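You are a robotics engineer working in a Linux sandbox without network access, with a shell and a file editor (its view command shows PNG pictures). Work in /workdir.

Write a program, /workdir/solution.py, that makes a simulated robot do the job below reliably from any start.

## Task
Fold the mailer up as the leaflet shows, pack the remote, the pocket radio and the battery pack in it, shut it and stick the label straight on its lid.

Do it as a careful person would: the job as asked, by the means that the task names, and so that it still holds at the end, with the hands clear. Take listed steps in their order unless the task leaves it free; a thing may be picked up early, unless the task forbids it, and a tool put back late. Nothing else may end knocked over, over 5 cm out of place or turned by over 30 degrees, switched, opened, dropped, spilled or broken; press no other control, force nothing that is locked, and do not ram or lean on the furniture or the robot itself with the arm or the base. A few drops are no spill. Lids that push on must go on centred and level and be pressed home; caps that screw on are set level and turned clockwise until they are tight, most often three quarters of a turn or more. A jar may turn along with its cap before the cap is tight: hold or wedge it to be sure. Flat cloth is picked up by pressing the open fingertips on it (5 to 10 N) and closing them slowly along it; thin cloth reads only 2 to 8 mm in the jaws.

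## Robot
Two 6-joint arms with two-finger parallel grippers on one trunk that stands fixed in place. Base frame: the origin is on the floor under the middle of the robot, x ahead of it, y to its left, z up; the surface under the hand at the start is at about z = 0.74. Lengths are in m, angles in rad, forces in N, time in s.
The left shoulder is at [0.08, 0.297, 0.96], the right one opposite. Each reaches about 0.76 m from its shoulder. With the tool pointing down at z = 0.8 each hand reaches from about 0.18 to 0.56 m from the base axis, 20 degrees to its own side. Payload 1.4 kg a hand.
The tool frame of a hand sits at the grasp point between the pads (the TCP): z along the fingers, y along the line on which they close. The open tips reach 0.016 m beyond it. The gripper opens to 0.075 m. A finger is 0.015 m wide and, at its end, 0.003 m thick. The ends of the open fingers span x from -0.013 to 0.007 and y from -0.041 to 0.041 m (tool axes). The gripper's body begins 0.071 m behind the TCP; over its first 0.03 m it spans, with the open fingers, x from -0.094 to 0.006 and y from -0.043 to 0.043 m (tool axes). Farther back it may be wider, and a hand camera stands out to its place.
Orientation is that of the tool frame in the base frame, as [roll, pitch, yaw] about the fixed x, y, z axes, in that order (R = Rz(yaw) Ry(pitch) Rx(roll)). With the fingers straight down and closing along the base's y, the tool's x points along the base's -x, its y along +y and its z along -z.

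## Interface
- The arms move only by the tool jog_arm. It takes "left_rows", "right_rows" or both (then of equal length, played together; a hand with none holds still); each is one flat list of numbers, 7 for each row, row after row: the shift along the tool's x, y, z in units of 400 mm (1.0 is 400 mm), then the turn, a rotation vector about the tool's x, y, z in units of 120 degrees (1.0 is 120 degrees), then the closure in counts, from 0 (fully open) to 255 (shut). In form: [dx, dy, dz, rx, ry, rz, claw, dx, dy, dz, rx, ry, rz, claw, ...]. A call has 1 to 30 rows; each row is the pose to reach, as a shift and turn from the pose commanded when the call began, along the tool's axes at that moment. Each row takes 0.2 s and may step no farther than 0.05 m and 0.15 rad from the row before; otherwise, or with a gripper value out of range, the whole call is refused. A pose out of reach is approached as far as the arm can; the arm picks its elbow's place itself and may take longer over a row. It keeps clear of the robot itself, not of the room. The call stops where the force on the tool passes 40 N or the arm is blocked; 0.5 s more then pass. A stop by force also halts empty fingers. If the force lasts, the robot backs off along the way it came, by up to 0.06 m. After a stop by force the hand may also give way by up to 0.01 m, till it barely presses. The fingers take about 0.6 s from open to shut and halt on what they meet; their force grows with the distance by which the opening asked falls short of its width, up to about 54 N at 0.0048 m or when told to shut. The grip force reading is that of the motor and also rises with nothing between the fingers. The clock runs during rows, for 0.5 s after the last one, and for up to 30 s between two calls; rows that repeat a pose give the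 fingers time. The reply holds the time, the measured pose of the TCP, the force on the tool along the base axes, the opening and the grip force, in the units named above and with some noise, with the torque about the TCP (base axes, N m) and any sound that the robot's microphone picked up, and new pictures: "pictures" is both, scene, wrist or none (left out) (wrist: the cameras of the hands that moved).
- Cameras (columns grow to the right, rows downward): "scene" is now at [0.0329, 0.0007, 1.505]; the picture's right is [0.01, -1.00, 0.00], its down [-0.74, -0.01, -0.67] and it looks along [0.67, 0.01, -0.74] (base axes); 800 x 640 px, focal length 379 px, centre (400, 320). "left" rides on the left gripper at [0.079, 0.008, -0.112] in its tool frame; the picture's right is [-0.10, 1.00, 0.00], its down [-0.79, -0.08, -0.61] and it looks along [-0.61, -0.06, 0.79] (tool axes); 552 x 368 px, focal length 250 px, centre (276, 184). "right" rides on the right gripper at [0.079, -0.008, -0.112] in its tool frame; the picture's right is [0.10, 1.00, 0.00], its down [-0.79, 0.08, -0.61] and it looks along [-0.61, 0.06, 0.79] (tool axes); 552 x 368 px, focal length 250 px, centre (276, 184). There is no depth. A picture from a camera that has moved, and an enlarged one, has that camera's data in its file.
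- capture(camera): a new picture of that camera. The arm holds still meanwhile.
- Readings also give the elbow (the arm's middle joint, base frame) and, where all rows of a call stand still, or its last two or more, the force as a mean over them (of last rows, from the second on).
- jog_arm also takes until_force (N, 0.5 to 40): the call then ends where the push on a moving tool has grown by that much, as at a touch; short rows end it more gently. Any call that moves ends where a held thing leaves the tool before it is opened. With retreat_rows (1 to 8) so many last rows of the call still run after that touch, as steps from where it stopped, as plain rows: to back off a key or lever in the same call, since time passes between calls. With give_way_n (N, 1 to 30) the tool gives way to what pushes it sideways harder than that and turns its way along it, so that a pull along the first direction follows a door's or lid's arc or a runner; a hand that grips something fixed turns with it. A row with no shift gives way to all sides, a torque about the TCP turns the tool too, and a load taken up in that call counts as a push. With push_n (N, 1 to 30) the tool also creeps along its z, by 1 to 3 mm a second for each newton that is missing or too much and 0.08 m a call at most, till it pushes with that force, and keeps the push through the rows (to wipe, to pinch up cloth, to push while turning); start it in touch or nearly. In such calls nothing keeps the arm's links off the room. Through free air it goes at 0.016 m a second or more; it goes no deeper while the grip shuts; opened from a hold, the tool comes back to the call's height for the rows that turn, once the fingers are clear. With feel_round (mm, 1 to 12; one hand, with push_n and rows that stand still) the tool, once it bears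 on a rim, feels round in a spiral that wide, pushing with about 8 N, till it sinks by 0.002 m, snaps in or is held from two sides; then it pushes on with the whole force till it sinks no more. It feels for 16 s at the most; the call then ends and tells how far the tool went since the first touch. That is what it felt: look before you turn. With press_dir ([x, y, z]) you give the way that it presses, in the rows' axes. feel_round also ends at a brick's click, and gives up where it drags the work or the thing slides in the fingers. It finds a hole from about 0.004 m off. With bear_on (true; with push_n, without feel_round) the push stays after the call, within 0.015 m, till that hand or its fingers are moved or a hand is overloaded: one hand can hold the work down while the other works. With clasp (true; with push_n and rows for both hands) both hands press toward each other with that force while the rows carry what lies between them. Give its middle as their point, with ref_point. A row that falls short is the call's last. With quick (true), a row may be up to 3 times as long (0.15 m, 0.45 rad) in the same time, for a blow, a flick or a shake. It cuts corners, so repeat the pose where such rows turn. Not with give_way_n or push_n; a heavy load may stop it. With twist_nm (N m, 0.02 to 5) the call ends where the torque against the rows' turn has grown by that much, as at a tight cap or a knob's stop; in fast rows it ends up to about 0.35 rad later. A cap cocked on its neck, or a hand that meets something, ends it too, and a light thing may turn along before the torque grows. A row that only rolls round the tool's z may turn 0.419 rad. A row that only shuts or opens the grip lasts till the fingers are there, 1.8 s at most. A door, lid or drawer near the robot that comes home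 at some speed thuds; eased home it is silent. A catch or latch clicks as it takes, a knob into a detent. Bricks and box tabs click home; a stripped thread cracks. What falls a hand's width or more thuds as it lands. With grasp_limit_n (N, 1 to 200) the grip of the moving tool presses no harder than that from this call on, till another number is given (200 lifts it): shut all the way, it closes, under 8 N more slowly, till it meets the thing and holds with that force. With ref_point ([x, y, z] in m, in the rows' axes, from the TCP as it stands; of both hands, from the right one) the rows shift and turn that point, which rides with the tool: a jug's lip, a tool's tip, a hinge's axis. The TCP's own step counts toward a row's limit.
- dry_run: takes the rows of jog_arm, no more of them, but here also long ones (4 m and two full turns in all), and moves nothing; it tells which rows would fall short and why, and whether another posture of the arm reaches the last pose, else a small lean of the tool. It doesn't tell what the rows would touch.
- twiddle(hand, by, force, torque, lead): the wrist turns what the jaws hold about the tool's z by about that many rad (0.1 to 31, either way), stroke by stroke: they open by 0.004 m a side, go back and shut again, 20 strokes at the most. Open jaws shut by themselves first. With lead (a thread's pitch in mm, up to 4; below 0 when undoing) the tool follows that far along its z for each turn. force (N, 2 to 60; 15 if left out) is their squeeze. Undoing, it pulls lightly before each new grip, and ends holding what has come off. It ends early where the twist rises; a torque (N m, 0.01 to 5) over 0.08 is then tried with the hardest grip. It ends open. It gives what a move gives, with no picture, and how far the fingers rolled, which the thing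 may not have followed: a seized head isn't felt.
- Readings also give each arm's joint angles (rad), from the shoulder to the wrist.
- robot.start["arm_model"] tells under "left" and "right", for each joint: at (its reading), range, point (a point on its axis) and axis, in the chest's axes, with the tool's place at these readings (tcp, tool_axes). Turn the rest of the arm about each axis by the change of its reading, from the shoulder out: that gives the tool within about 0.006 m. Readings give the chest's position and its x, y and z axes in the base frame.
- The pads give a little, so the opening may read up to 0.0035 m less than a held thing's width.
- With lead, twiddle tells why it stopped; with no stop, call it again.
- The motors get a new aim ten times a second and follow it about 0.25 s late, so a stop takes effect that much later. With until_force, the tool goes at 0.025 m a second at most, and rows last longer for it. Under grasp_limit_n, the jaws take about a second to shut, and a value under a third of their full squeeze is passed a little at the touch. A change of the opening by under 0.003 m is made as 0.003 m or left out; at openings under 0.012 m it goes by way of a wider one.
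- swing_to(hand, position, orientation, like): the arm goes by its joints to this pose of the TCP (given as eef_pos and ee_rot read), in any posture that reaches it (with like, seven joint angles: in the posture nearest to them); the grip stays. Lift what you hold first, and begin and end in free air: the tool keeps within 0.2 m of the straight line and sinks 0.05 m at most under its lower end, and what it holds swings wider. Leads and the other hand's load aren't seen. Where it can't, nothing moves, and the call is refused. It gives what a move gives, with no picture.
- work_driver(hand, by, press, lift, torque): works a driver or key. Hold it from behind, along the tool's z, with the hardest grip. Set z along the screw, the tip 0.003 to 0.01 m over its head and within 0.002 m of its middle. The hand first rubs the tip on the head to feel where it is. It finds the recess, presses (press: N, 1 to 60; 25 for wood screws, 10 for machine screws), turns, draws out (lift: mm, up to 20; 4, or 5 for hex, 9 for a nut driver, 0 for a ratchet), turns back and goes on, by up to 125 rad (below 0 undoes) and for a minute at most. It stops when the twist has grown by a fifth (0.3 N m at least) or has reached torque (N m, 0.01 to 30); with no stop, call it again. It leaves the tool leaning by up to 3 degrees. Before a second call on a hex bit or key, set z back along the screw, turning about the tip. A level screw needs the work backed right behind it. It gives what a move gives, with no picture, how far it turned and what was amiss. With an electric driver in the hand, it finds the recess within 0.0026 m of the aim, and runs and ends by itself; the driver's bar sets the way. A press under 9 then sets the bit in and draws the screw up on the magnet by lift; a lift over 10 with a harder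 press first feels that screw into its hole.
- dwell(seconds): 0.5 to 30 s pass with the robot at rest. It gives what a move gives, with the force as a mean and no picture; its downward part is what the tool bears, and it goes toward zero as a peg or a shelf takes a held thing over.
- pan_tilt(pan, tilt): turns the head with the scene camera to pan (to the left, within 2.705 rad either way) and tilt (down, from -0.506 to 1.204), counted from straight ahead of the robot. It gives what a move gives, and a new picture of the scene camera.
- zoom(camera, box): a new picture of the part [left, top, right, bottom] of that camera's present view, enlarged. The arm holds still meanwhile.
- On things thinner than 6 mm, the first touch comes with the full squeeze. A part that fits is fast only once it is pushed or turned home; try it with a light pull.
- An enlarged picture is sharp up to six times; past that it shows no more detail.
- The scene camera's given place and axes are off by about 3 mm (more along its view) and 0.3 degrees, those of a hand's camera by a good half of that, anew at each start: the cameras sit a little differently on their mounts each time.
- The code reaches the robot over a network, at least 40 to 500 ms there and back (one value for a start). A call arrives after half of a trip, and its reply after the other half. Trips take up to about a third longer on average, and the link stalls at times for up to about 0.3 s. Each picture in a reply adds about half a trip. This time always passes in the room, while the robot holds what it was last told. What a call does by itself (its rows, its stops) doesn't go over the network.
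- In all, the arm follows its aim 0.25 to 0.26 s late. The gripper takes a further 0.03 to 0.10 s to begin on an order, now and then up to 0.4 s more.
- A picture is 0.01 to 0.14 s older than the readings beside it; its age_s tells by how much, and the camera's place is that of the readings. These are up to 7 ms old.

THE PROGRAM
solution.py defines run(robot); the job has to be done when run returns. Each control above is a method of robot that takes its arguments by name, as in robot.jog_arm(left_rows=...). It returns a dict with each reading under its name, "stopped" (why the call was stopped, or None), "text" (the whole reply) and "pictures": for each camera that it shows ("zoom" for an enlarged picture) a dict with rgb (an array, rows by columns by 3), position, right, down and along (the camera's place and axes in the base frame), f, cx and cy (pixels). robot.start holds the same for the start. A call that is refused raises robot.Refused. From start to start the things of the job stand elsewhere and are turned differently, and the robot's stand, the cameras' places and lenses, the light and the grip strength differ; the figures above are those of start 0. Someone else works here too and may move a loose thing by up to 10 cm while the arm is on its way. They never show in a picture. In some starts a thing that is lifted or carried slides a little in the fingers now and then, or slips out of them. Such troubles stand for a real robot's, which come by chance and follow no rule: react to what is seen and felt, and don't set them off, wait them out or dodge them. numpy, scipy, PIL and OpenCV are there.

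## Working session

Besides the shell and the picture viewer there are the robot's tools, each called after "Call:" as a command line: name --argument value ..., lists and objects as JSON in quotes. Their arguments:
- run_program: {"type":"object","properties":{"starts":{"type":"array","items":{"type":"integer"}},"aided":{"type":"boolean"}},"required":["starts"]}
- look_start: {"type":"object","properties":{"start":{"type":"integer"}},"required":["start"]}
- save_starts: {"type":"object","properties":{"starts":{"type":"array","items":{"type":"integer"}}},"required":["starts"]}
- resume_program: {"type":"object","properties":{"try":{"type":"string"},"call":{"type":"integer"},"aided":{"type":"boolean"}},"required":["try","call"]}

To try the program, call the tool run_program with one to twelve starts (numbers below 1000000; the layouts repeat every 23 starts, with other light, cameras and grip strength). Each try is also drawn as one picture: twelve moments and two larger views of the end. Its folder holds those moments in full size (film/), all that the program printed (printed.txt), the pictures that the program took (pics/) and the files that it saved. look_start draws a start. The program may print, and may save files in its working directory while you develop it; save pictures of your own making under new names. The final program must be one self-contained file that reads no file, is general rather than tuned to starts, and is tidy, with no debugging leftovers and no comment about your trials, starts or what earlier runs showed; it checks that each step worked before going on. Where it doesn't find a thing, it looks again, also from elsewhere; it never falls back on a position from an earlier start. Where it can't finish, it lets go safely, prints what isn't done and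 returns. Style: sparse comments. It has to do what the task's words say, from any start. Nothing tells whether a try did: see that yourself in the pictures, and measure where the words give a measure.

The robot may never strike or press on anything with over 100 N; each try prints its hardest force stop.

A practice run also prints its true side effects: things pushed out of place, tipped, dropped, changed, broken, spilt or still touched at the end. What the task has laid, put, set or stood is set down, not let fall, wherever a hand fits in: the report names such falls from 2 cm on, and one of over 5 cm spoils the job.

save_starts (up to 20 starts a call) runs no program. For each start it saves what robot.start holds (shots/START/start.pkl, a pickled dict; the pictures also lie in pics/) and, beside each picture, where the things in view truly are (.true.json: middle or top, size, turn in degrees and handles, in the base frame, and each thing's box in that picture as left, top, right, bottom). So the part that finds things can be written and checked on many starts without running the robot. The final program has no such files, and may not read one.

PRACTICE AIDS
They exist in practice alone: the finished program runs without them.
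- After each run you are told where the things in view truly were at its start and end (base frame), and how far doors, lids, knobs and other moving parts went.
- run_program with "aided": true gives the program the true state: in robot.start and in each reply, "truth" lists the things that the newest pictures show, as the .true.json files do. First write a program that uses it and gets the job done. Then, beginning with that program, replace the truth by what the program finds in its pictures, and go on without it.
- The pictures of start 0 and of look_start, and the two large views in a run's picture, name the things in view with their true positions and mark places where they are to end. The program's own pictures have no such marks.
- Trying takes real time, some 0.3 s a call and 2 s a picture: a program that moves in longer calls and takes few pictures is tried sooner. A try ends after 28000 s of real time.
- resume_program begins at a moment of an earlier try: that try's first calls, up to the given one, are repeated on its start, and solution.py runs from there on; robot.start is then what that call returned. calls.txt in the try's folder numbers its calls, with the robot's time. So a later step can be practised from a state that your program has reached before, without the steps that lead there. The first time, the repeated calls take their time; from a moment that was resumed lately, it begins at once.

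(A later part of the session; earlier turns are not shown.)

```bash
cd /workdir && wc -l src/*.py && cat src/k_run.py && cat src/g_fold.py
```

```text
   120 src/a_core.py
   104 src/b_model.py
   377 src/c_robot.py
   263 src/d_see.py
   154 src/d_track.py
   202 src/e_survey.py
   105 src/f_plan.py
    93 src/f_slide.py
   480 src/g_fold.py
   125 src/h_shut.py
   178 src/i_pack.py
   105 src/j_label.py
   186 src/k_run.py
   128 src/x_dev.py
  2620 total


# ---------------------------------------------------------------- the job
def first_that_suits(job, places, suits):
    """The first of these places for the mailer that passes the test, or else the last."""
    B = job.B
    try:
        for job.B in places:
            if suits(job):
                break
        return job.B
    finally:
        job.B = B


def feeder_room(job, poses, gap):
    """For each pose of the right hand, the room that the feeder leaves it."""
    balls = job.right.balls(job.right.joints_for(np.array(poses))[0], gap)
    return (gap_to_blocks(balls, [job.things['feeder']]) - np.maximum(ROOM, 0)).min(1)


def side_fits(job):
    """Whether the right hand has room to get at the flat side and the back ear."""
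    under = [side_pose(job, job.right, (260, 0, 16), 58, 0, *place) for place in ((-15, 12), (-25, 20), (-35, 28))]
    return feeder_room(job, under, 0).max() > 0.012 and feeder_room(job, [job.tool((130, 108, 21), 190, 42, 135)], 0)[0] > 0.004


def roll_fits(job):
    firsts = [roll_stages(job, 50, rolled)[0][:3] for rolled in (45, 110)]
    return all(feeder_room(job, [side_pose(job, job.right, *stage, -25, 20)], stage[2])[0] > 0.003 for stage in firsts)


def label_fits(job):
    try:
        return bool(label_grip(job, job.places['label']))
    except Trouble:
        return False


def turn_for_label(job):
    places = [job.stations['home'] @ pose(rot([0, 0, rad(a)])) for a in (0, 15, 30, -15, 42, -30, 0)]
    job.stations['last'] = first_that_suits(job, places, label_fits)
    carry(job, job.left, job.stations['last'])


def make_room(job):
    """Choose where to work, move away what lies there, and slide the blank there."""
    work = work_place(job)
    near = station(job, work[1, 3])
    aside = first_that_suits(job, [station(job, y) for y in np.arange(work[1, 3], 0.24, 0.02)], side_fits)
    home = first_that_suits(job, [station(job, y) for y in np.arange(max(0.05, work[1, 3] - 0.05), 0.19, 0.01)], roll_fits)
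    job.stations = {'work': work, 'near': near, 'aside': aside, 'home': home}
    blank = np.vstack([FLAT[0][::3], inner_points({})[::2]])
    left_hand = np.array([(-185, 210, 0), (-220, 212, 0), (-260, 215, 0), (-270, -20, 0), (-295, -20, 0)]) / 1000
    box = blank[(abs(blank[:, 0]) < 0.17) & (abs(blank[:, 1]) < 0.1)]
    route = slide_route(job, work)
    busy = [balls_at(B, blank, min(0.022, 0.008 * k)) for k, B in enumerate(route)]
    busy += [balls_at(B, left_hand, vec(28, 38, 48, 32, 32) / 1000) for B in (work, near)] + [balls_at(near, blank, 0.015)]
    busy += [balls_at(B, box, 0.025) for B in (aside, home)]
    print('places', work[:2, 3], near[:2, 3], aside[:2, 3], home[:2, 3])
    clear_away(job, np.vstack(busy))
    slide_blank(job, work)


def steps(job):
    """What is to be done, where, the hand that holds the box meanwhile, the action, and the least angles that it must leave."""
    left, right = job.bot.arms

    def side(arm, place):
        letter = side_of(job, arm)[1]
        ears = [(f'fold a {arm.hand} ear in', place, other(job, arm), (fold_ear, arm, kind), {kind + letter: 62}) for kind in ('fear', 'bear')]
        return ears + [(f'raise the {arm.hand} side', place, other(job, arm), (crease_side, arm), {'outer' + letter: 35, 'top' + letter: 25})]
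    return [
        ('find the things', None, None, (Job.get_ready,), {}),
        ('lay the mailer straight', None, None, (make_room,), {}),
        ('crease the front wall', 'work', None, (crease_front,), {'front': 15}),
        ('crease the back wall', 'work', None, (raise_back,), {'back': 30}),
        ('raise the front wall', 'work', None, (raise_front, left, 2), {'front': 62}),
        ('raise the back wall', 'near', None, (overfold_back,), {'back': 85}),
        ('lean the lid back', 'near', right, (lean_back, left, 'back', 66, 1), {}),
        *side(left, 'near'),
        *side(right, 'aside'),
        ('stand the back wall up', 'home', left, (stand_up, right, 'back', 101, 82, 0), {}),
        ('lock the right side', 'home', left, (latch_side, right), {'topR': 80}),
        ('lock the left side', 'home', right, (latch_side, left), {'topL': 80}),
        ('open the lid wide', 'home', right, (lean_back, left, 'lid', -50, 4), {}),
        *[('pack the ' + name, 'home', None, (pack, name), {}) for name in PACKING],
        ('stand the lid up', 'home', right, (stand_up, left, 'lid', 22, 0, 2), {'lid': -8}),
        ('fold the left wing', 'home', right, (fold_wing, left), {'wingL': 78}),
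        ('fold the tuck flap', 'home', left, (fold_flap, right), {}),
        ('fold the right wing', 'home', left, (fold_wing, right), {'wingR': 78}),
        ('turn the box for the label', None, left, (turn_for_label,), {}),
        ('shut the lid', 'last', None, (shut_lid,), {'lid': 86}),
        ('stick the label on', None, None, (stick_label,), {})]


def meets_leaflet(job):
    return job.angles['back'] < 15 and outline_gap(job.B, [job.things['leaflet']]).min() < 0.003


def bring(job, place, holder):
    """See that the mailer is at its place and held as it should be."""
    if holder:
        hold_with(job, holder)
    if place and holder:
        carry(job, holder, job.stations[place])
    elif place and not near_to(job.B, job.stations[place], 0.015 if meets_leaflet(job) else 0.04, 7):
        if job.angles['front'] < 55:
            slide_blank(job, job.stations[place])
        elif job.angles['lid'] < 30:
            carry(job, job.left if job.B[1, 3] > 0 else job.right, job.stations[place])
    hold_with(job, holder)


def draw_back(job, arm):
    """Open the fingers a little, and draw the hand back along them as far as it has room."""
    bot = job.bot
    bot.glide({arm: [(arm.q, arm.claw)]})
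    bot.grip({arm: claw_for(arm.gap + 0.016)}, grasp_limit_n=200)
    beside, way = other(job, arm), []
    for length in np.arange(0.02, 0.125, 0.02):
        q = arm.joints_for(shifted(arm.now, length * (0.3 * UP - arm.now[:3, 2])), arm.q)[0]
        balls = arm.balls(q, arm.gap)
        near = FIXED[1:] + [block for name, block in job.things.items() if name not in PACKING]
        if way and min(gap_to_blocks(balls, near).min(), gap_to_balls(balls, beside.balls(beside.q, beside.gap)).min()) < 0.005:
            break
        way.append((q, arm.claw))
    bot.glide({arm: way})


def withdraw(job):
    """Take the working hand out while the other still holds, then let go; park both."""
    bot, holder = job.bot, job.holder
    if holder and holder.hand in bot.aims:
        bot.glide({holder: bot.aims[holder.hand]})
    job.holder, bot.aims = None, {}
    for arm in sorted(bot.arms, key=lambda a: (a is holder, a.hand not in bot.moved)):
        if apart(arm.now, rest_pose(arm))[0] > 0.05:
            if arm is holder and near_to(arm.now, arm.held, 0.015, 15):
                unclamp(job, arm)
            else:
                draw_back(job, arm)
    job.free_view()


def look_again(job, before, least):
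    """After a mishap, a step's folds may be as they were before it or as it should leave them."""
    names = [n for n in FOLDS if n in least or abs(job.angles[n] - before[n]) > 8]
    job.look(failed={n: before[n] for n in names}, **{n: max(job.angles[n], least.get(n, -90) + 4) for n in names})


def insist(job, what, place, holder, action, least):
    """Do a step until a look shows that it has worked."""
    lack, lost = np.inf, False
    for job.tries in range(6):
        try:
            if lost:
                withdraw(job)
                if job.B is not None and action[0] is not Job.get_ready:
                    look_again(job, before, least)
            lost, before = True, dict(job.angles)
            bring(job, place, holder)
            action[0](job, *action[1:])
            lack, lost = max([a - job.angles[n] for n, a in least.items()], default=0), False
            if lack <= 0:
                return
            print(f'{what}: {lack:.0f} degrees short')
        except (Trouble, job.bot.robot.Refused) as trouble:
            print(f'{what}: {trouble}')
    if lost or lack > 8:
        raise Trouble(what)


def run(robot):
    job = Job(robot)
    todo = steps(job)
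    try:
        while todo:
            insist(job, *todo[0])
            del todo[0]
    except Trouble:
        print('Not done: ' + ', '.join(step[0] for step in todo))
    try:
        withdraw(job)
    except (Trouble, robot.Refused) as trouble:
        print(f'The hands are not parked: {trouble}')


# ---------------------------------------------------------------- holding the mailer
def side_of(job, arm):
    """The sign of the mailer's x on this arm's side, and the letter of the panels there."""
    return (-1, 'L') if arm is job.left else (1, 'R')


def inward(job, arm, tip, azimuth, tilt, roll=0.0):
    """A pose written for the right hand; the left hand gets its mirror image."""
    if arm is job.left:
        return job.tool((-tip[0], tip[1], tip[2]), 180 - azimuth, tilt, -roll)
    return job.tool(tip, azimuth, tilt, roll)


def by_finger(job, T, gap, toward):
    """Shift a pose so that the open finger on the given side is where the shut tips were."""
    return shifted(T, -np.sign(T[:3, 1] @ job.way(*toward)) * gap / 2 * T[:3, 1])


def hold_down(job, arm, xs, ys, azimuths, avoid, states, claw=SHUT, tilts=(35, 20, 45, 10), rolls=(0, 180, -30, 30, -60, 60, -90, 90), first=None, z=CARD * 1000, force=17):
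    """Press the card on the table, clear of the other hand's stroke; that hand goes to `first` meanwhile."""
    def stroke(x, y, *turn):
        return [inward(job, arm, (x, y, z + 2), *turn)] * len(states)
    option, _ = choose(job, arm, stroke, (xs, ys, azimuths, tilts, rolls), states, gap_for(claw), avoid, 'a place to hold the mailer')
    arm.held = stroke(*option)[0]
    go_both(job, {arm: (shifted(arm.held, 0.025 * UP), claw), **({other(job, arm): first} if first else {})})
    job.bot.move({arm: [shifted(arm.held, h * UP) for h in (0.008, 0.003, -0.001)] + [arm.pressing(arm.held, -f * UP) for f in (2.5, 4, force)]}, speed=0.1)
    say(job, arm, 'hold')


def let_go(job, arm, lift=0.025):
    job.bot.move({arm: [arm.held, shifted(arm.held, lift * UP)]})


def clamp_pose(job, arm, out, z, stands):
    """Once the box stands, the hand stays above what lies in it and off the lid's folds."""
    return inward(job, arm, (52, -64 - out, max(z, 35 + z / 2)), 180, 42) if stands else inward(job, arm, (20, -64 - out, z), 180, 30)


def clamp(job, arm):
    """Take the front wall by its faces, stand it upright and press it on the table."""
    stands = 'front' in job.locked
    out, gap = (0, 0.026) if stands else (33 * cos(job.angles['front']), 0.075)
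    go(job, arm, clamp_pose(job, arm, out, 85, stands), claw_for(gap))
    job.bot.move({arm: [clamp_pose(job, arm, out, 14, stands), (clamp_pose(job, arm, out, 11, stands), claw_for(min(gap, 0.045)))]})
    job.bot.move({arm: (clamp_pose(job, arm, 0, 10, stands), SHUT)}, speed=0.02, rest=6, grasp_limit_n=35)
    say(job, arm, f'clamped {arm.gap}')
    if not 0.0005 < arm.gap < 0.007:
        raise Trouble('the front wall is not in the fingers')
    arm.held, job.holder = shifted(clamp_pose(job, arm, 0, 10, stands), -0.004 * UP), arm
    job.bot.move({arm: arm.pressing(arm.held, -15 * UP)}, speed=0.1)
    job.angles['front'] = 89


def unclamp(job, arm):
    out, gap = (0, 0.026) if 'front' in job.locked else (0.008, 0.075)
    job.bot.move({arm: shifted(arm.held, 0.005 * UP)})
    job.bot.grip({arm: claw_for(gap)}, grasp_limit_n=200)
    job.holder = None
    job.bot.move({arm: [shifted(arm.held, job.way(0, -out, z)) for z in (0.014, 0.088 - job.tip_of(arm)[2] / 1000)]})


def hold_with(job, arm):
    """Have this hand, or none, hold the mailer."""
    if job.holder is arm:
        return
    job.free_view()
    if job.holder:
        unclamp(job, job.holder)
        job.free_view()
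        job.look()
    if arm:
        clamp(job, arm)
        job.look()


def carry(job, arm, goal):
    """A hand takes the box to a new place and presses it down there."""
    for _ in range(3):
        if near_to(job.B, goal, 0.015, 3.5):
            return
        hold_with(job, arm)
        job.free_view()
        step = goal @ inv(job.B)
        way = [shifted(T, 0.008 * UP) for T in (arm.held, step @ arm.held)]
        arm.held, job.B = step @ arm.held, goal
        job.bot.move({arm: way + [arm.held]}, speed=0.1)
        if arm.gap < 0.0005:
            raise Trouble('the mailer slipped out of the fingers')
        job.bot.move({arm: arm.pressing(arm.held, -14 * UP)}, speed=0.1)
        say(job, arm, 'carried')
        job.look()


# ---------------------------------------------------------------- folding
def front_edge(angle):
    return vec(-64 - 65.3 * cos(angle), 65.3 * sin(angle))


def by_corner(job, T, gap, point, lean):
    """Lean a pose sideways, and shift it so that its nearer finger stands on the point with its lower corner."""
    R = rot(job.way(0, rad(lean), 0)) @ T[:3, :3]
    return pose(R, job.at(*point) + 0.0062 * abs(R[2, 0]) * UP - R @ vec(0, -np.sign(R[:, 1] @ job.way(0, 1, 0)) * gap / 2, TIP))


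def front_pad(job, arm, angle, tilt, x, lean):
    """One open finger lies against the front wall's edge, its tip reaching under the wall."""
    s, slope = side_of(job, arm)[0], min(tilt, 90 - angle)
    y, z = front_edge(angle) + 14 * vec(sin(slope), -cos(slope))
    return by_corner(job, inward(job, arm, (0, 0, 0), 90, tilt, -90), 0.075, (s * (x - 6), y, max(z, 5)), s * lean)


def front_push(job, arm, angle, *option):
    """The aim that drives the wall on; while the edge rides on the pad it is also pushed toward its crease."""
    along, across = np.interp(angle, (10, 25, 60, 140), (1, 7, 7, 5)), np.interp(angle, (10, 18, 35, 55), (2, 5, 5, 0))
    force = job.way(0, along * sin(angle) + across * cos(angle), along * cos(angle) - across * sin(angle))
    return arm.pressing(front_pad(job, arm, angle, *option), force, job.at(side_of(job, arm)[0] * option[1], *front_edge(angle)))


def crease_front(job):
    """One finger presses the base while the other draws the front wall's edge up."""
    bot, arm = job.bot, job.left if job.B[1, 3] > 0.04 else job.right
    s, edge = side_of(job, arm)[0], front_edge(job.angles['front'])[0]
    # Leaning inward the pad bites a flat edge best; leaning outward the wrist turns farther.
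    first = 22 if job.angles['front'] > 7 else (-10, -10, 0, -15, -5)[job.tries % 5]

    def pinch(x, y, z, tilt, lean=first, gap=None):
        return by_corner(job, inward(job, arm, (0, 0, 0), 90, tilt, -90), gap or arm.gap, (s * x, y, z), s * lean)

    def near_pad():
        return apply(inv(job.B) @ arm.now, [0, -np.sign(arm.now[:3, 1] @ job.way(0, 1, 0)) * arm.gap / 2, TIP]) * [1000 * s, 1000, 1000]
< truncated lines 335-419 >
....clip(0, 3))

    def at(k, *values):
        return np.interp(k, range(7), values)

    def radius(k):
        return at(k, 140, 150, 205, 210, 200, 130, 56)

    def tip(k, turn, tilt, roll, angle=None):
        point = behind_back(at(k, -120, -112, -66, -62, -55, -40, -25), angle or at(k, *slopes), radius(k), 3)
        return job.tool(point, at(k, 22, 15, 0, -8, -15, -20, -25) + turn, at(k, 58, 58, tilt, tilt - 4, tilt - 12, 38, 30), at(k, -90, -90, *[roll] * 5))

    def press(k, force, angle=None, drag=0.0):
        slope = angle or at(k, *slopes)
        return tip(k, *option, angle), force * (job.normal('back', back=slope) + drag * job.normal('back', back=slope + 90))

    def reached():
        _, y, z = job.tip_of(left) - vec(0, 64, 1.5)
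        return np.hypot(y, z), 180 - np.degrees(np.arctan2(z, -y) - np.arcsin(4 / max(np.hypot(y, z), 20)))
    ks, after = np.arange(0, 6.1, 0.5), ((6, 153), (6, 140), (5.5, 125), (4.8, 110), (3.6, 95), (2.6, 82))
    states = [{'back': max(start + 12, at(k, *slopes) + 3)} for k in ks] + [{'back': min(angle + 6, 153)} for _, angle in after]
    option, swept = choose(job, left, lambda *o: [tip(k, *o) for k in ks] + [tip(k, *o, angle) for k, angle in after],
                           ((0, 8, -8, 16, -16), (58, 50, 65), (-90, -60, -120, -30)), states, name='the lid')
    hold_down(job, right, (205, 195), (10, -10), (180, 165, 195, 150), swept, states[:-5], OPEN, (35, 20, 10, 42), (0, 180),
              first=(shifted(tip(0, *option), job.way(-0.05, 0, 0)), SHUT))
    bot.move({left: [left.pressing(*press(k, min(k, 2))) for k in ks[:9]]}, speed=0.12)
    say(job, left, f'over {reached()}')
    for k in (4.4, 4.85, 5.2, 5.5, 5.7, 5.9, 6, 6, 6, 6):
        bot.steer({left: press(k, 450 / radius(k), drag=0.6)}, speed=0.08)
        say(job, left, f'slide {radius(k):.0f} {_f(reached())} trim {_f(left.trim * 1e3)}')
        if k == 6 and reached()[0] < 61:
            break
    for angle in (140, 150, 156, 156, 156, 156):
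        bot.steer({left: press(6, 9, angle)}, 0.6, speed=0.05, rest=5 * (angle > 150))
        say(job, left, f'pressed {_f(reached())} trim {_f(left.trim * 1e3)}')
    bot.move({left: [tip(k, *option, angle) for k, angle in after[1:]]})
    let_go(job, right)
    job.look(back=92, bearL=-30, bearR=-30, lid=0, front=job.angles['front'])
    if job.angles['front'] < 38:
        raise_front(job, left, 1)


def raise_front(job, arm, passes):
    """One open finger gets under the creased front wall and pushes it over."""
    bot, holder = job.bot, other(job, arm)
    need_front_crease(job)
    for last, ys, gap in ((86, (-8, 0), 0.075), (140, (25, 32), 0.045))[:passes]:
        arc = np.linspace(job.angles['front'] - 6, last, 6)
        states = [{'front': a + 3} for a in arc]
        option, swept = choose(job, arm, lambda *o: [front_pad(job, arm, a, *o) for a in arc], ((20, 15, 10, 25), (35, 20, 50), (20, 12)), states, 0.075, name='the front wall')
        hold_down(job, holder, (30, 50, 70), ys, (180,), swept, states, claw_for(gap), (35, 28, 42, 20), (0, 180),
                  first=(shifted(front_pad(job, arm, arc[0], *option), job.way(0, -0.015, 0.003)), OPEN))
        bot.move({arm: front_pad(job, arm, arc[0], *option), holder: holder.pressing(holder.held, job.way(0, -3, -17))})
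        bot.move({arm: [front_push(job, arm, a, *option) for a in np.linspace(arc[0], last, 11)[1:]]}, speed=0.1)
        say(job, arm, f'front {last}')
        bot.wait(4)
        bot.move({arm: [front_pad(job, arm, a, *option) for a in np.linspace(last - 10, 0.55 * last - 18, 5)]})
        let_go(job, holder)
        job.look(front=0.55 * last)


def fold_ear(job, arm, kind):
    s, letter = side_of(job, arm)
    ear, t = kind + letter, -1 if kind == 'fear' else 1

    def tip(angle, first, last, tilt, roll):
        point = job.on(ear, s * 145, t * 90, -4, **{ear: angle}) * [s, 1, 1]
        return inward(job, arm, point, 180 + t * np.interp(angle, (0, 150), (first, last)), tilt, roll)
    first = min(job.angles.get(ear, 0), 0) - 25
    arc, holder = np.linspace(first, 145, 15), other(job, arm)
    option, _ = choose(job, arm, lambda *o: [tip(a, *o) for a in arc], ((40, 25, 10, -5), (-20, -35, 0, -50), (45, 35, 55, 63), (90, 45, 0, 135, 180)),
                       [{ear: max(a, first + 25)} for a in arc], 0, holder.balls(holder.q, 0), 'an ear')
    go(job, arm, tip(first, *option), SHUT)
    job.bot.move({arm: [arm.pressing(tip(a, *option), (3.5 - a / 100) * job.normal(ear, **{ear: a})) for a in np.linspace(first + 30, 148 + 4 * t, 10)]}, speed=0.12)
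    say(job, arm, ear)
    job.bot.wait(5)
    job.bot.move({arm: [tip(a, *option) for a in (135, 120, 100, 80, 60, 45)]})
    job.look(**{ear: 80})


def lean_back(job, arm, panel, angle, force):
    """Push the lid away from the robot, out of the hands' way; `panel` is the one whose crease gives."""
    holder, first = other(job, arm), job.angles.get(panel, 0) + 7

    def tip(a, azimuth, tilt, roll):
        return inward(job, arm, job.on('lid', 70, 225, 6, **{panel: a}), azimuth, tilt, roll)
    arc = np.linspace(first, angle, 4)
    option, _ = choose(job, arm, lambda *o: [tip(a, *o) for a in arc], ((115, 100, 130), (55, 45, 65), (90, 0, -90, 45)),
                       [{panel: a - 3} for a in arc], 0, holder.balls(holder.q, 0), 'the lid')
    go(job, arm, tip(first, *option), SHUT)
    job.bot.move({arm: [arm.pressing(tip(a, *option), -force * job.normal('lid', **{panel: a})) for a in arc[1:]]}, speed=0.1, rest=int(3 * force))
    say(job, arm, 'leant')
    job.bot.move({arm: [tip(a, *option) for a in arc[-2::-1]]})
    job.look(**{panel: 0.45 * angle + 0.55 * (first - 7)})


def stand_up(job, arm, panel, angle, rests_at, seconds):
    """Push the lid forward from behind; `panel` is the one whose crease gives."""
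    holder, first = other(job, arm), job.angles[panel] - 10

    def tip(a, azimuth, tilt, roll, x=75):
        return inward(job, arm, job.on('lid', x, 214, -3, **{panel: a}), azimuth, tilt, roll)
    option, _ = choose(job, arm, lambda *o: [tip(first, *o, 170), tip(first, *o), tip(angle, *o)], ((180, 195, 165), (50, 40, 60), (90, 45, 0)),
                       [{}, {}, {panel: angle + 4}], 0, holder.balls(holder.q, 0), 'the lid')
    go(job, arm, tip(first, *option, 170), SHUT)
    job.bot.move({arm: [tip(a, *option) for a in np.linspace(first, angle, 4)]}, speed=0.1, rest=5 * seconds)
    say(job, arm, 'upright')
    job.bot.move({arm: [tip(first, *option), tip(first, *option, 170)]}, speed=0.1)
    job.look(**{panel: rests_at})


def side_pose(job, arm, tip, tilt, gap, y, lean):
    """The hand leans toward the robot, clear of the lid; `tip` is the inner fingertip."""
    T = inward(job, arm, (tip[0], y, tip[2]), 180, tilt, 90)
    T = hinge(apply(T, [0, 0, TIP]), job.way(1, 0, 0), rad(lean)) @ T
    return by_finger(job, T, gap, (-side_of(job, arm)[0], 0, 0))


def on_side(job, outer, rolled, r):
    """A point on the outer face of the side, r beyond the top of the outer wall."""
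    return job.on('innerR' if r > 0 else 'outerR', 168 + r, 0, -3, outerR=outer, topR=min(rolled, 90), innerR=max(rolled - 90, 0))


def pushing(job, outer, rolled, r, tilt, gap, force):
    """A stage in which the inner fingertip pushes on the side; from the level position on it pushes straight down."""
    slope = outer + (min(rolled, 180 - outer) if r > 0 else 0)
    return on_side(job, outer, rolled, r), tilt, gap, force * vec(-sin(slope), 0, cos(slope))


def propping(job, outer, tilt, gap, force):
    """A stage in which the outer fingertip pushes on the outer wall."""
    return on_side(job, outer, 0, -15) + 1000 * gap * vec(-cos(tilt), 0, sin(tilt)), tilt, gap, force * vec(-sin(outer), 0, cos(outer))


def side_row(job, arm, stage, place):
    tip, tilt, gap, force = stage
    return arm.pressing(side_pose(job, arm, tip, tilt, gap, *place), job.way(*force * [side_of(job, arm)[0], 1, 1])), claw_for(gap)


def side_place(job, arm, stages, state):
    letter, holder = side_of(job, arm)[1], other(job, arm)
    return choose(job, arm, lambda *place: [side_pose(job, arm, *stage[:3], *place) for stage in stages], ((-15, -25, -35), (12, 20, 28)),
                  [state] * len(stages), max(stage[2] for stage in stages), holder.balls(holder.q, 0), 'the side', [n + letter for n in ('outer', 'top', 'inner', 'fear', 'bear')])[0]


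def crease_side(job, arm):
    """The clamp tips the box so that a finger gets under the side; the finger lifts the outer wall and folds its top over."""
    bot, holder = job.bot, other(job, arm)
    s, letter = side_of(job, arm)
    lift = [pushing(job, a, 0, -18, 58 - a / 4, 0, 6) for a in (17, 25, 37, 45, 62, 70, 82, 90)]
    fold = [pushing(job, *p, 0, 5) for p in ((90, 5, 15, 35), (90, 10, 38, 32), (90, 35, 38, 25), (90, 60, 38, 20), (80, 85, 38, 20), (75, 95, 38, 20))]
    place = side_place(job, arm, [((245, 0, 10), 58, 0)] + lift[::7] + fold[1::2], {})

    def under(x, z):
        return side_pose(job, arm, (x, 0, z), 58, 0, *place)
    go(job, arm, under(260, 16), SHUT)
    bot.move({holder: [holder.held, hinge(job.at(-s * job.half_width(-s), 0, 0), job.way(0, -s, 0), np.arctan(58 / (238 + job.half_width(-s)))) @ holder.held]})
    say(job, holder, 'tilted')
    bot.move({arm: [under(245, 10), under(210, 10)]}, speed=0.08)
    bot.move({holder: [holder.held, holder.pressing(holder.held, -15 * UP)]}, speed=0.1)
    bot.move({arm: [arm.pressing(under(x, 10), job.way(-3 * s, 0, 3)) for x in (185, 165, 148)] + [side_row(job, arm, stage, place) for stage in lift]}, speed=0.09)
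    say(job, arm, 'outer up')
    for stage in fold:
        bot.move({arm: side_row(job, arm, stage, place)}, speed=0.06)
    say(job, arm, 'fold')
    bot.wait(4)
    say(job, arm, 'held')
    bot.move({arm: [side_pose(job, arm, on_side(job, outer, rolled, 42), 35, 0, *place) for outer, rolled in ((60, 100), (54, 80), (48, 60), (42, 50))]})
    job.look(**{'outer' + letter: 50, 'top' + letter: 60, 'inner' + letter: 10})


def roll_stages(job, outer, rolled):
    """Raising the outer wall and rolling the inner one down. The push is near the wall's top, so that its first crease gives."""
    if rolled < 78:
        rise = [pushing(job, *p) for p in ((outer - 8, rolled - 12, 27, 45, 0.05, 0), (outer + 5, rolled, 25, 42, 0.05, 2),
                                           (72, rolled / 2 + 45, 24, 32, 0.046, 3.5), (88, 90, 23, 24, 0.04, 6))]
    else:
        rise = [propping(job, *p) for p in ((outer - 14, 56, 0.07, 0), (outer + 10, 54, 0.066, 2), (78, 50, 0.058, 3), (92, 42, 0.046, 3), (92, 30, 0.034, 3))]
    return rise + [pushing(job, 90, *p) for p in ((105, 22, 20, 0.034, 8), (122, 22, 18, 0.032, 9), (135, 24, 12, 0.032, 10), (140, 42, 0, 0.04, 10))]


def latch_side(job, arm):
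    """The open fingers straddle the side, roll the inner wall down and work its tabs into the slots."""
    bot, holder = job.bot, other(job, arm)
    s, letter = side_of(job, arm)
    shut, sprung = ({n + letter: a for n, a in zip(('outer', 'top', 'inner'), angles)} for angles in ((90, 85, 95), (52, 45, 50)))
    outer, top, inner = (job.angles[n] for n in shut)
    if job.tries > 1 and job.locked and top + inner < 60:
        # The rising side may be catching on the lid's wing.
        lean_back(job, arm, 'lid', -30, 4)
    stages = roll_stages(job, min(outer, 60), top + inner)
    place = side_place(job, arm, stages[::2] + [((80, 0, 25), 0, 0.026)], {'back': 90})

    def astride(gap, z, middle=None):
        return side_pose(job, arm, (104.7 - 1000 * gap if middle is None else middle - 500 * gap, 0, z), 0, gap, *place)

    def squeeze(gap, z, force):
        bot.move({arm: (arm.pressing(astride(gap, z), -force * UP), claw_for(gap)), holder: holder.pressing(holder.held, -8 * UP)}, speed=0.04, rest=2)
        say(job, arm, f'gap {gap} {arm.gap} {bot.reply[arm.hand + "_gripper_force"]}')

    def work_tabs(gaps):
        """Squeeze and stroke the wall down till the tabs click; gives the wall's middle as the fingers feel it."""
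        middle = 100
        for gap in gaps:
            if bot.clicks:
                break
            squeeze(0.014, 24, 0)
            squeeze(gap, 20, 4)
            middle = s * job.tip_of(arm)[0]
            squeeze(gap, 6, 9)
            bot.grip({arm: claw_for(0.014)})
        bot.move({arm: (astride(0.026, 14, 100), claw_for(0.026))}, speed=0.05)
        bot.move({arm: astride(0.026, 95, 100)})
        job.look(failed=None if bot.clicks else sprung, back=90, **shut)
        return middle

    def press_top(middle):
        go(job, arm, astride(0.003, 88, middle), claw_for(0.003))
        bot.move({arm: astride(0.003, 76, middle)}, speed=0.06)
        bot.settle({arm: astride(0.003, 76, middle)}, 0.0015, 1)
        bot.move({arm: [arm.pressing(astride(0.003, 70, middle), -force * UP) for force in (2, 18)]}, speed=0.06, rest=4)
        say(job, arm, 'top pressed')
        bot.move({arm: [astride(0.003, z, middle) for z in (72, 95)]}, speed=0.1)
    middle = 100
    if outer < 80:
        bot.clicks = 0
        go(job, arm, *side_row(job, arm, stages[0], place))
        job.angles.update(shut)
        for stage in stages[1:]:
            bot.move({arm: side_row(job, arm, stage, place)}, speed=0.06, rest=10 * (stage is stages[-2]))
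            say(job, arm, f'roll {_f(stage[0])}')
        for gap in (0.033, 0.026, 0.019):
            squeeze(gap, 20, 4)
            if FORCE_RETRY(job, arm, gap):
                bot.move({arm: (astride(0.06, 60, 100), claw_for(0.06))}, speed=0.08)
                bot.move({arm: astride(0.06, 120, 100)}, speed=0.08)
                job.look(**sprung)
                job.angles['top' + letter] = min(job.angles['top' + letter], 70)
                return
        middle = work_tabs((0.0098, 0.009))
    for off in (-2, -5, 0):
        if bot.clicks or job.angles['outer' + letter] < 80:
            break
        job.angles.update(shut)
        press_top(np.clip(middle, 96, 104) + off)
        if not bot.clicks:
            go(job, arm, astride(0.026, 95, 100), claw_for(0.026))
            bot.move({arm: astride(0.026, 26, 100)}, speed=0.1)
            middle = work_tabs((0.0092, 0.0084))
    if bot.clicks and job.angles['outer' + letter] > 80:
        shut.update({'fear' + letter: 90, 'bear' + letter: 90})
        job.angles.update(shut, front=90, back=90)
        job.locked.update(shut, ['front', 'back'] * bool(job.locked))
    else:
        job.angles['top' + letter] = min(job.angles['top' + letter], 70)


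def by_faces(job, panel, state, point, direction, flip, back=0):
    """The pose that holds a panel at `point`, the fingers lying in its plane along `direction` (degrees, flat blank)."""
    along = vec(cos(direction), sin(direction), 0)
    T = tool_at(vec(*point, 1.5) / 1000 - back * along, along, flip * np.cross(UP, along))
    return panel_frames(job.B, {**job.angles, **state})[panel] @ T
```

```bash
cd /workdir && sed -n 112,235p src/g_fold.py
```

```text
def front_push(job, arm, angle, *option):
    """The aim that drives the wall on; while the edge rides on the pad it is also pushed toward its crease."""
    along, across = np.interp(angle, (10, 25, 60, 140), (1, 7, 7, 5)), np.interp(angle, (10, 18, 35, 55), (2, 5, 5, 0))
    force = job.way(0, along * sin(angle) + across * cos(angle), along * cos(angle) - across * sin(angle))
    return arm.pressing(front_pad(job, arm, angle, *option), force, job.at(side_of(job, arm)[0] * option[1], *front_edge(angle)))


def crease_front(job):
    """One finger presses the base while the other draws the front wall's edge up."""
    bot, arm = job.bot, job.left if job.B[1, 3] > 0.04 else job.right
    s, edge = side_of(job, arm)[0], front_edge(job.angles['front'])[0]
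    # Leaning inward the pad bites a flat edge best; leaning outward the wrist turns farther.
    first = 22 if job.angles['front'] > 7 else (-10, -10, 0, -15, -5)[job.tries % 5]

    def pinch(x, y, z, tilt, lean=first, gap=None):
        return by_corner(job, inward(job, arm, (0, 0, 0), 90, tilt, -90), gap or arm.gap, (s * x, y, z), s * lean)

    def near_pad():
        return apply(inv(job.B) @ arm.now, [0, -np.sign(arm.now[:3, 1] @ job.way(0, 1, 0)) * arm.gap / 2, TIP]) * [1000 * s, 1000, 1000]

    def follow_pad():
        job.B = shifted(job.B, job.way(0, near_pad()[1] - edge, 0) / 1000)

    def turned(angle, lean):
        return hinge(job.at(0, -64, 1.5), job.way(-1, 0, 0), rad(angle)) @ pinch(x, edge, 0, 3, lean)

    def lifted(angle, lean=first):
        return arm.pressing(turned(angle, lean), job.way(0, 3, -20), job.at(s * x, -60, 3))
    go(job, other(job, arm), rest_pose(other(job, arm)))
    go(job, arm, pinch(30, -137, 35, 8, gap=0.075), OPEN)
    bot.move({arm: pinch(30, -137, 6, 8)})
    bot.settle({arm: pinch(30, -137, 6, 8)}, 0.002, 1)
    bot.move({arm: arm.pressing(pinch(30, -137, 0, 8), -1.5 * UP, job.at(s * 30, -137, 0))}, speed=0.04, rest=1)
    say(job, arm, f'down {first} {near_pad()}')
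    for ahead in (3, 8, 13, 18):
        bot.move({arm: arm.pressing(pinch(38 + ahead, edge + ahead, 0, 8), job.way(1.5 * s, 1.5, -1.5), job.at(s * 41, edge, 0))}, speed=0.04)
        if near_pad()[1] > edge + 1.5:
            break
    follow_pad()
    x = near_pad()[0]
    bot.move({arm: [arm.pressing(pinch(x, edge, 0, 3), job.way(0, 0.5, -4)), lifted(0)]}, speed=0.06, grasp_limit_n=28)
    bot.move({arm: (lifted(0), claw_for(0.065))}, rest=2)
    say(job, arm, f'squeezed {arm.gap} {bot.reply[arm.hand + "_gripper_force"]} {near_pad()}')
    follow_pad()
    last = next((a for a in range(48, 24, -2) if arm.slack(arm.joints_for(turned(a, 22), arm.q, -0.3)[0]) > 0.12), 24)
    rows = list(zip((7, *np.linspace(14, last, 6)), (first, *np.linspace(first, 22, 6)), (0.062, 0.059, *[0.057] * 5)))
    for part in (rows[:3], rows[3:5], rows[5:]):
        bot.move({arm: [(lifted(angle, lean), claw_for(gap)) for angle, lean, gap in part]}, speed=0.075, heed_slips=True)
        say(job, arm, f'lifted {part[-1][0]:.0f} {arm.gap} {bot.reply[arm.hand + "_gripper_force"]} {near_pad()}')
        if bot.reply['stopped'] or arm.gap < 0.058:
            break
    bot.wait(4)
    say(job, arm, f'waited {arm.gap}')
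    bot.move({arm: (shifted(arm.now, 0.002 * UP), claw_for(0.057))})
    bot.grip({arm: OPEN}, grasp_limit_n=200)
    bot.move({arm: [shifted(arm.aim, job.way(0, -0.012, 0.015)), pinch(x, -150, 70, 0, 10)]})
    job.look(front=26)


def need_front_crease(job):
    if job.angles['front'] < 12:
        crease_front(job)
    if job.angles['front'] < 9:
        raise Trouble('the front wall lies flat')


def behind_back(x, angle, r, out=0):
    """A point on the outer face of the back wall and lid, r from the crease."""
    return x, 64 + r * cos(angle) + out * sin(angle), r * sin(angle) - out * cos(angle)


def raise_back(job):
    """The right hand rocks the blank on its front crease; the left gets under the lid's wing and lifts."""
    bot, left, right = job.bot, job.left, job.right

    def pad(angle, azimuth, twist, x=-120):
        return by_finger(job, job.tool(behind_back(x, angle, 150), azimuth, 60 + min(angle, 30) / 4, twist * angle - 90), 0.075, (0, 0, -1))
    need_front_crease(job)
    low = np.clip(job.angles['front'] / 3, 5, 11)
    arc = (low, 20, 35, 60, 80, 95)
    option, swept = choose(job, left, lambda *o: [pad(a, *o) for a in arc] + [shifted(pad(low, *o, -175), 0.02 * UP), pad(32, *o, -185)],
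                           ((25, 30, 20, 35, 42), (0.4, 0.3, 0.5, 0.2, 0)), [{'back': a + 9} for a in arc], 0.075, name='the lid')
    right.held = job.tool((30, -110, 5), 90, 0, -90)
    go_both(job, {left: (shifted(pad(low, *option, -175), 0.02 * UP), OPEN), right: (shifted(right.held, 0.05 * UP), SHUT)})
    bot.move({right: [shifted(right.held, 0.007 * UP), right.pressing(right.held, -6 * UP)]}, speed=0.1)
    say(job, right, 'seesaw')
    bot.move({left: [pad(low, *option, -175), pad(low, *option)]})
    let_go(job, right, 0.06)
    say(job, left, 'under')
    hold_down(job, right, (0, 20, 40), (25, 18), (160, 140, 180, 120), swept, [{'back': a + 5} for a in arc])
    bot.move({left: [left.pressing(pad(a, *option), job.way(1, 0, 0) + 3 * job.normal('back', back=a)) for a in (18, 30, 45, 60, 75, 85, 95)]}, speed=0.1)
    say(job, left, 'lifted')
    bot.wait(3)
    bot.move({left: [pad(a, *option) for a in (75, 60, 45, 35)] + [pad(32, *option, -185)]})
    let_go(job, right)
    job.angles['wingL'] += 8
    job.look(back=48)


def overfold_back(job):
    """Draw the lid over by its far end, where that takes little force; slide down to the back wall and press that till its crease has set."""
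    bot, left, right = job.bot, job.left, job.right
    start = job.angles['back'] - 12
    slopes = np.maximum((start, start + 22, 82, 105, 135, 128, 128), start + 12 * np.arange(7).clip(0, 3))

    def at(k, *values):
        return np.interp(k, range(7), values)

    def radius(k):
        return at(k, 140, 150, 205, 210, 200, 130, 56)

    def tip(k, turn, tilt, roll, angle=None):
        point = behind_back(at(k, -120, -112, -66, -62, -55, -40, -25), angle or at(k, *slopes), radius(k), 3)
        return job.tool(point, at(k, 22, 15, 0, -8, -15, -20, -25) + turn, at(k, 58, 58, tilt, tilt - 4, tilt - 12, 38, 30), at(k, -90, -90, *[roll] * 5))

    def press(k, force, angle=None, drag=0.0):
        slope = angle or at(k, *slopes)
        return tip(k, *option, angle), force * (job.normal('back', back=slope) + drag * job.normal('back', back=slope + 90))

    def reached():
        _, y, z = job.tip_of(left) - vec(0, 64, 1.5)
        return np.hypot(y, z), 180 - np.degrees(np.arctan2(z, -y) - np.arcsin(4 / max(np.hypot(y, z), 20)))
```

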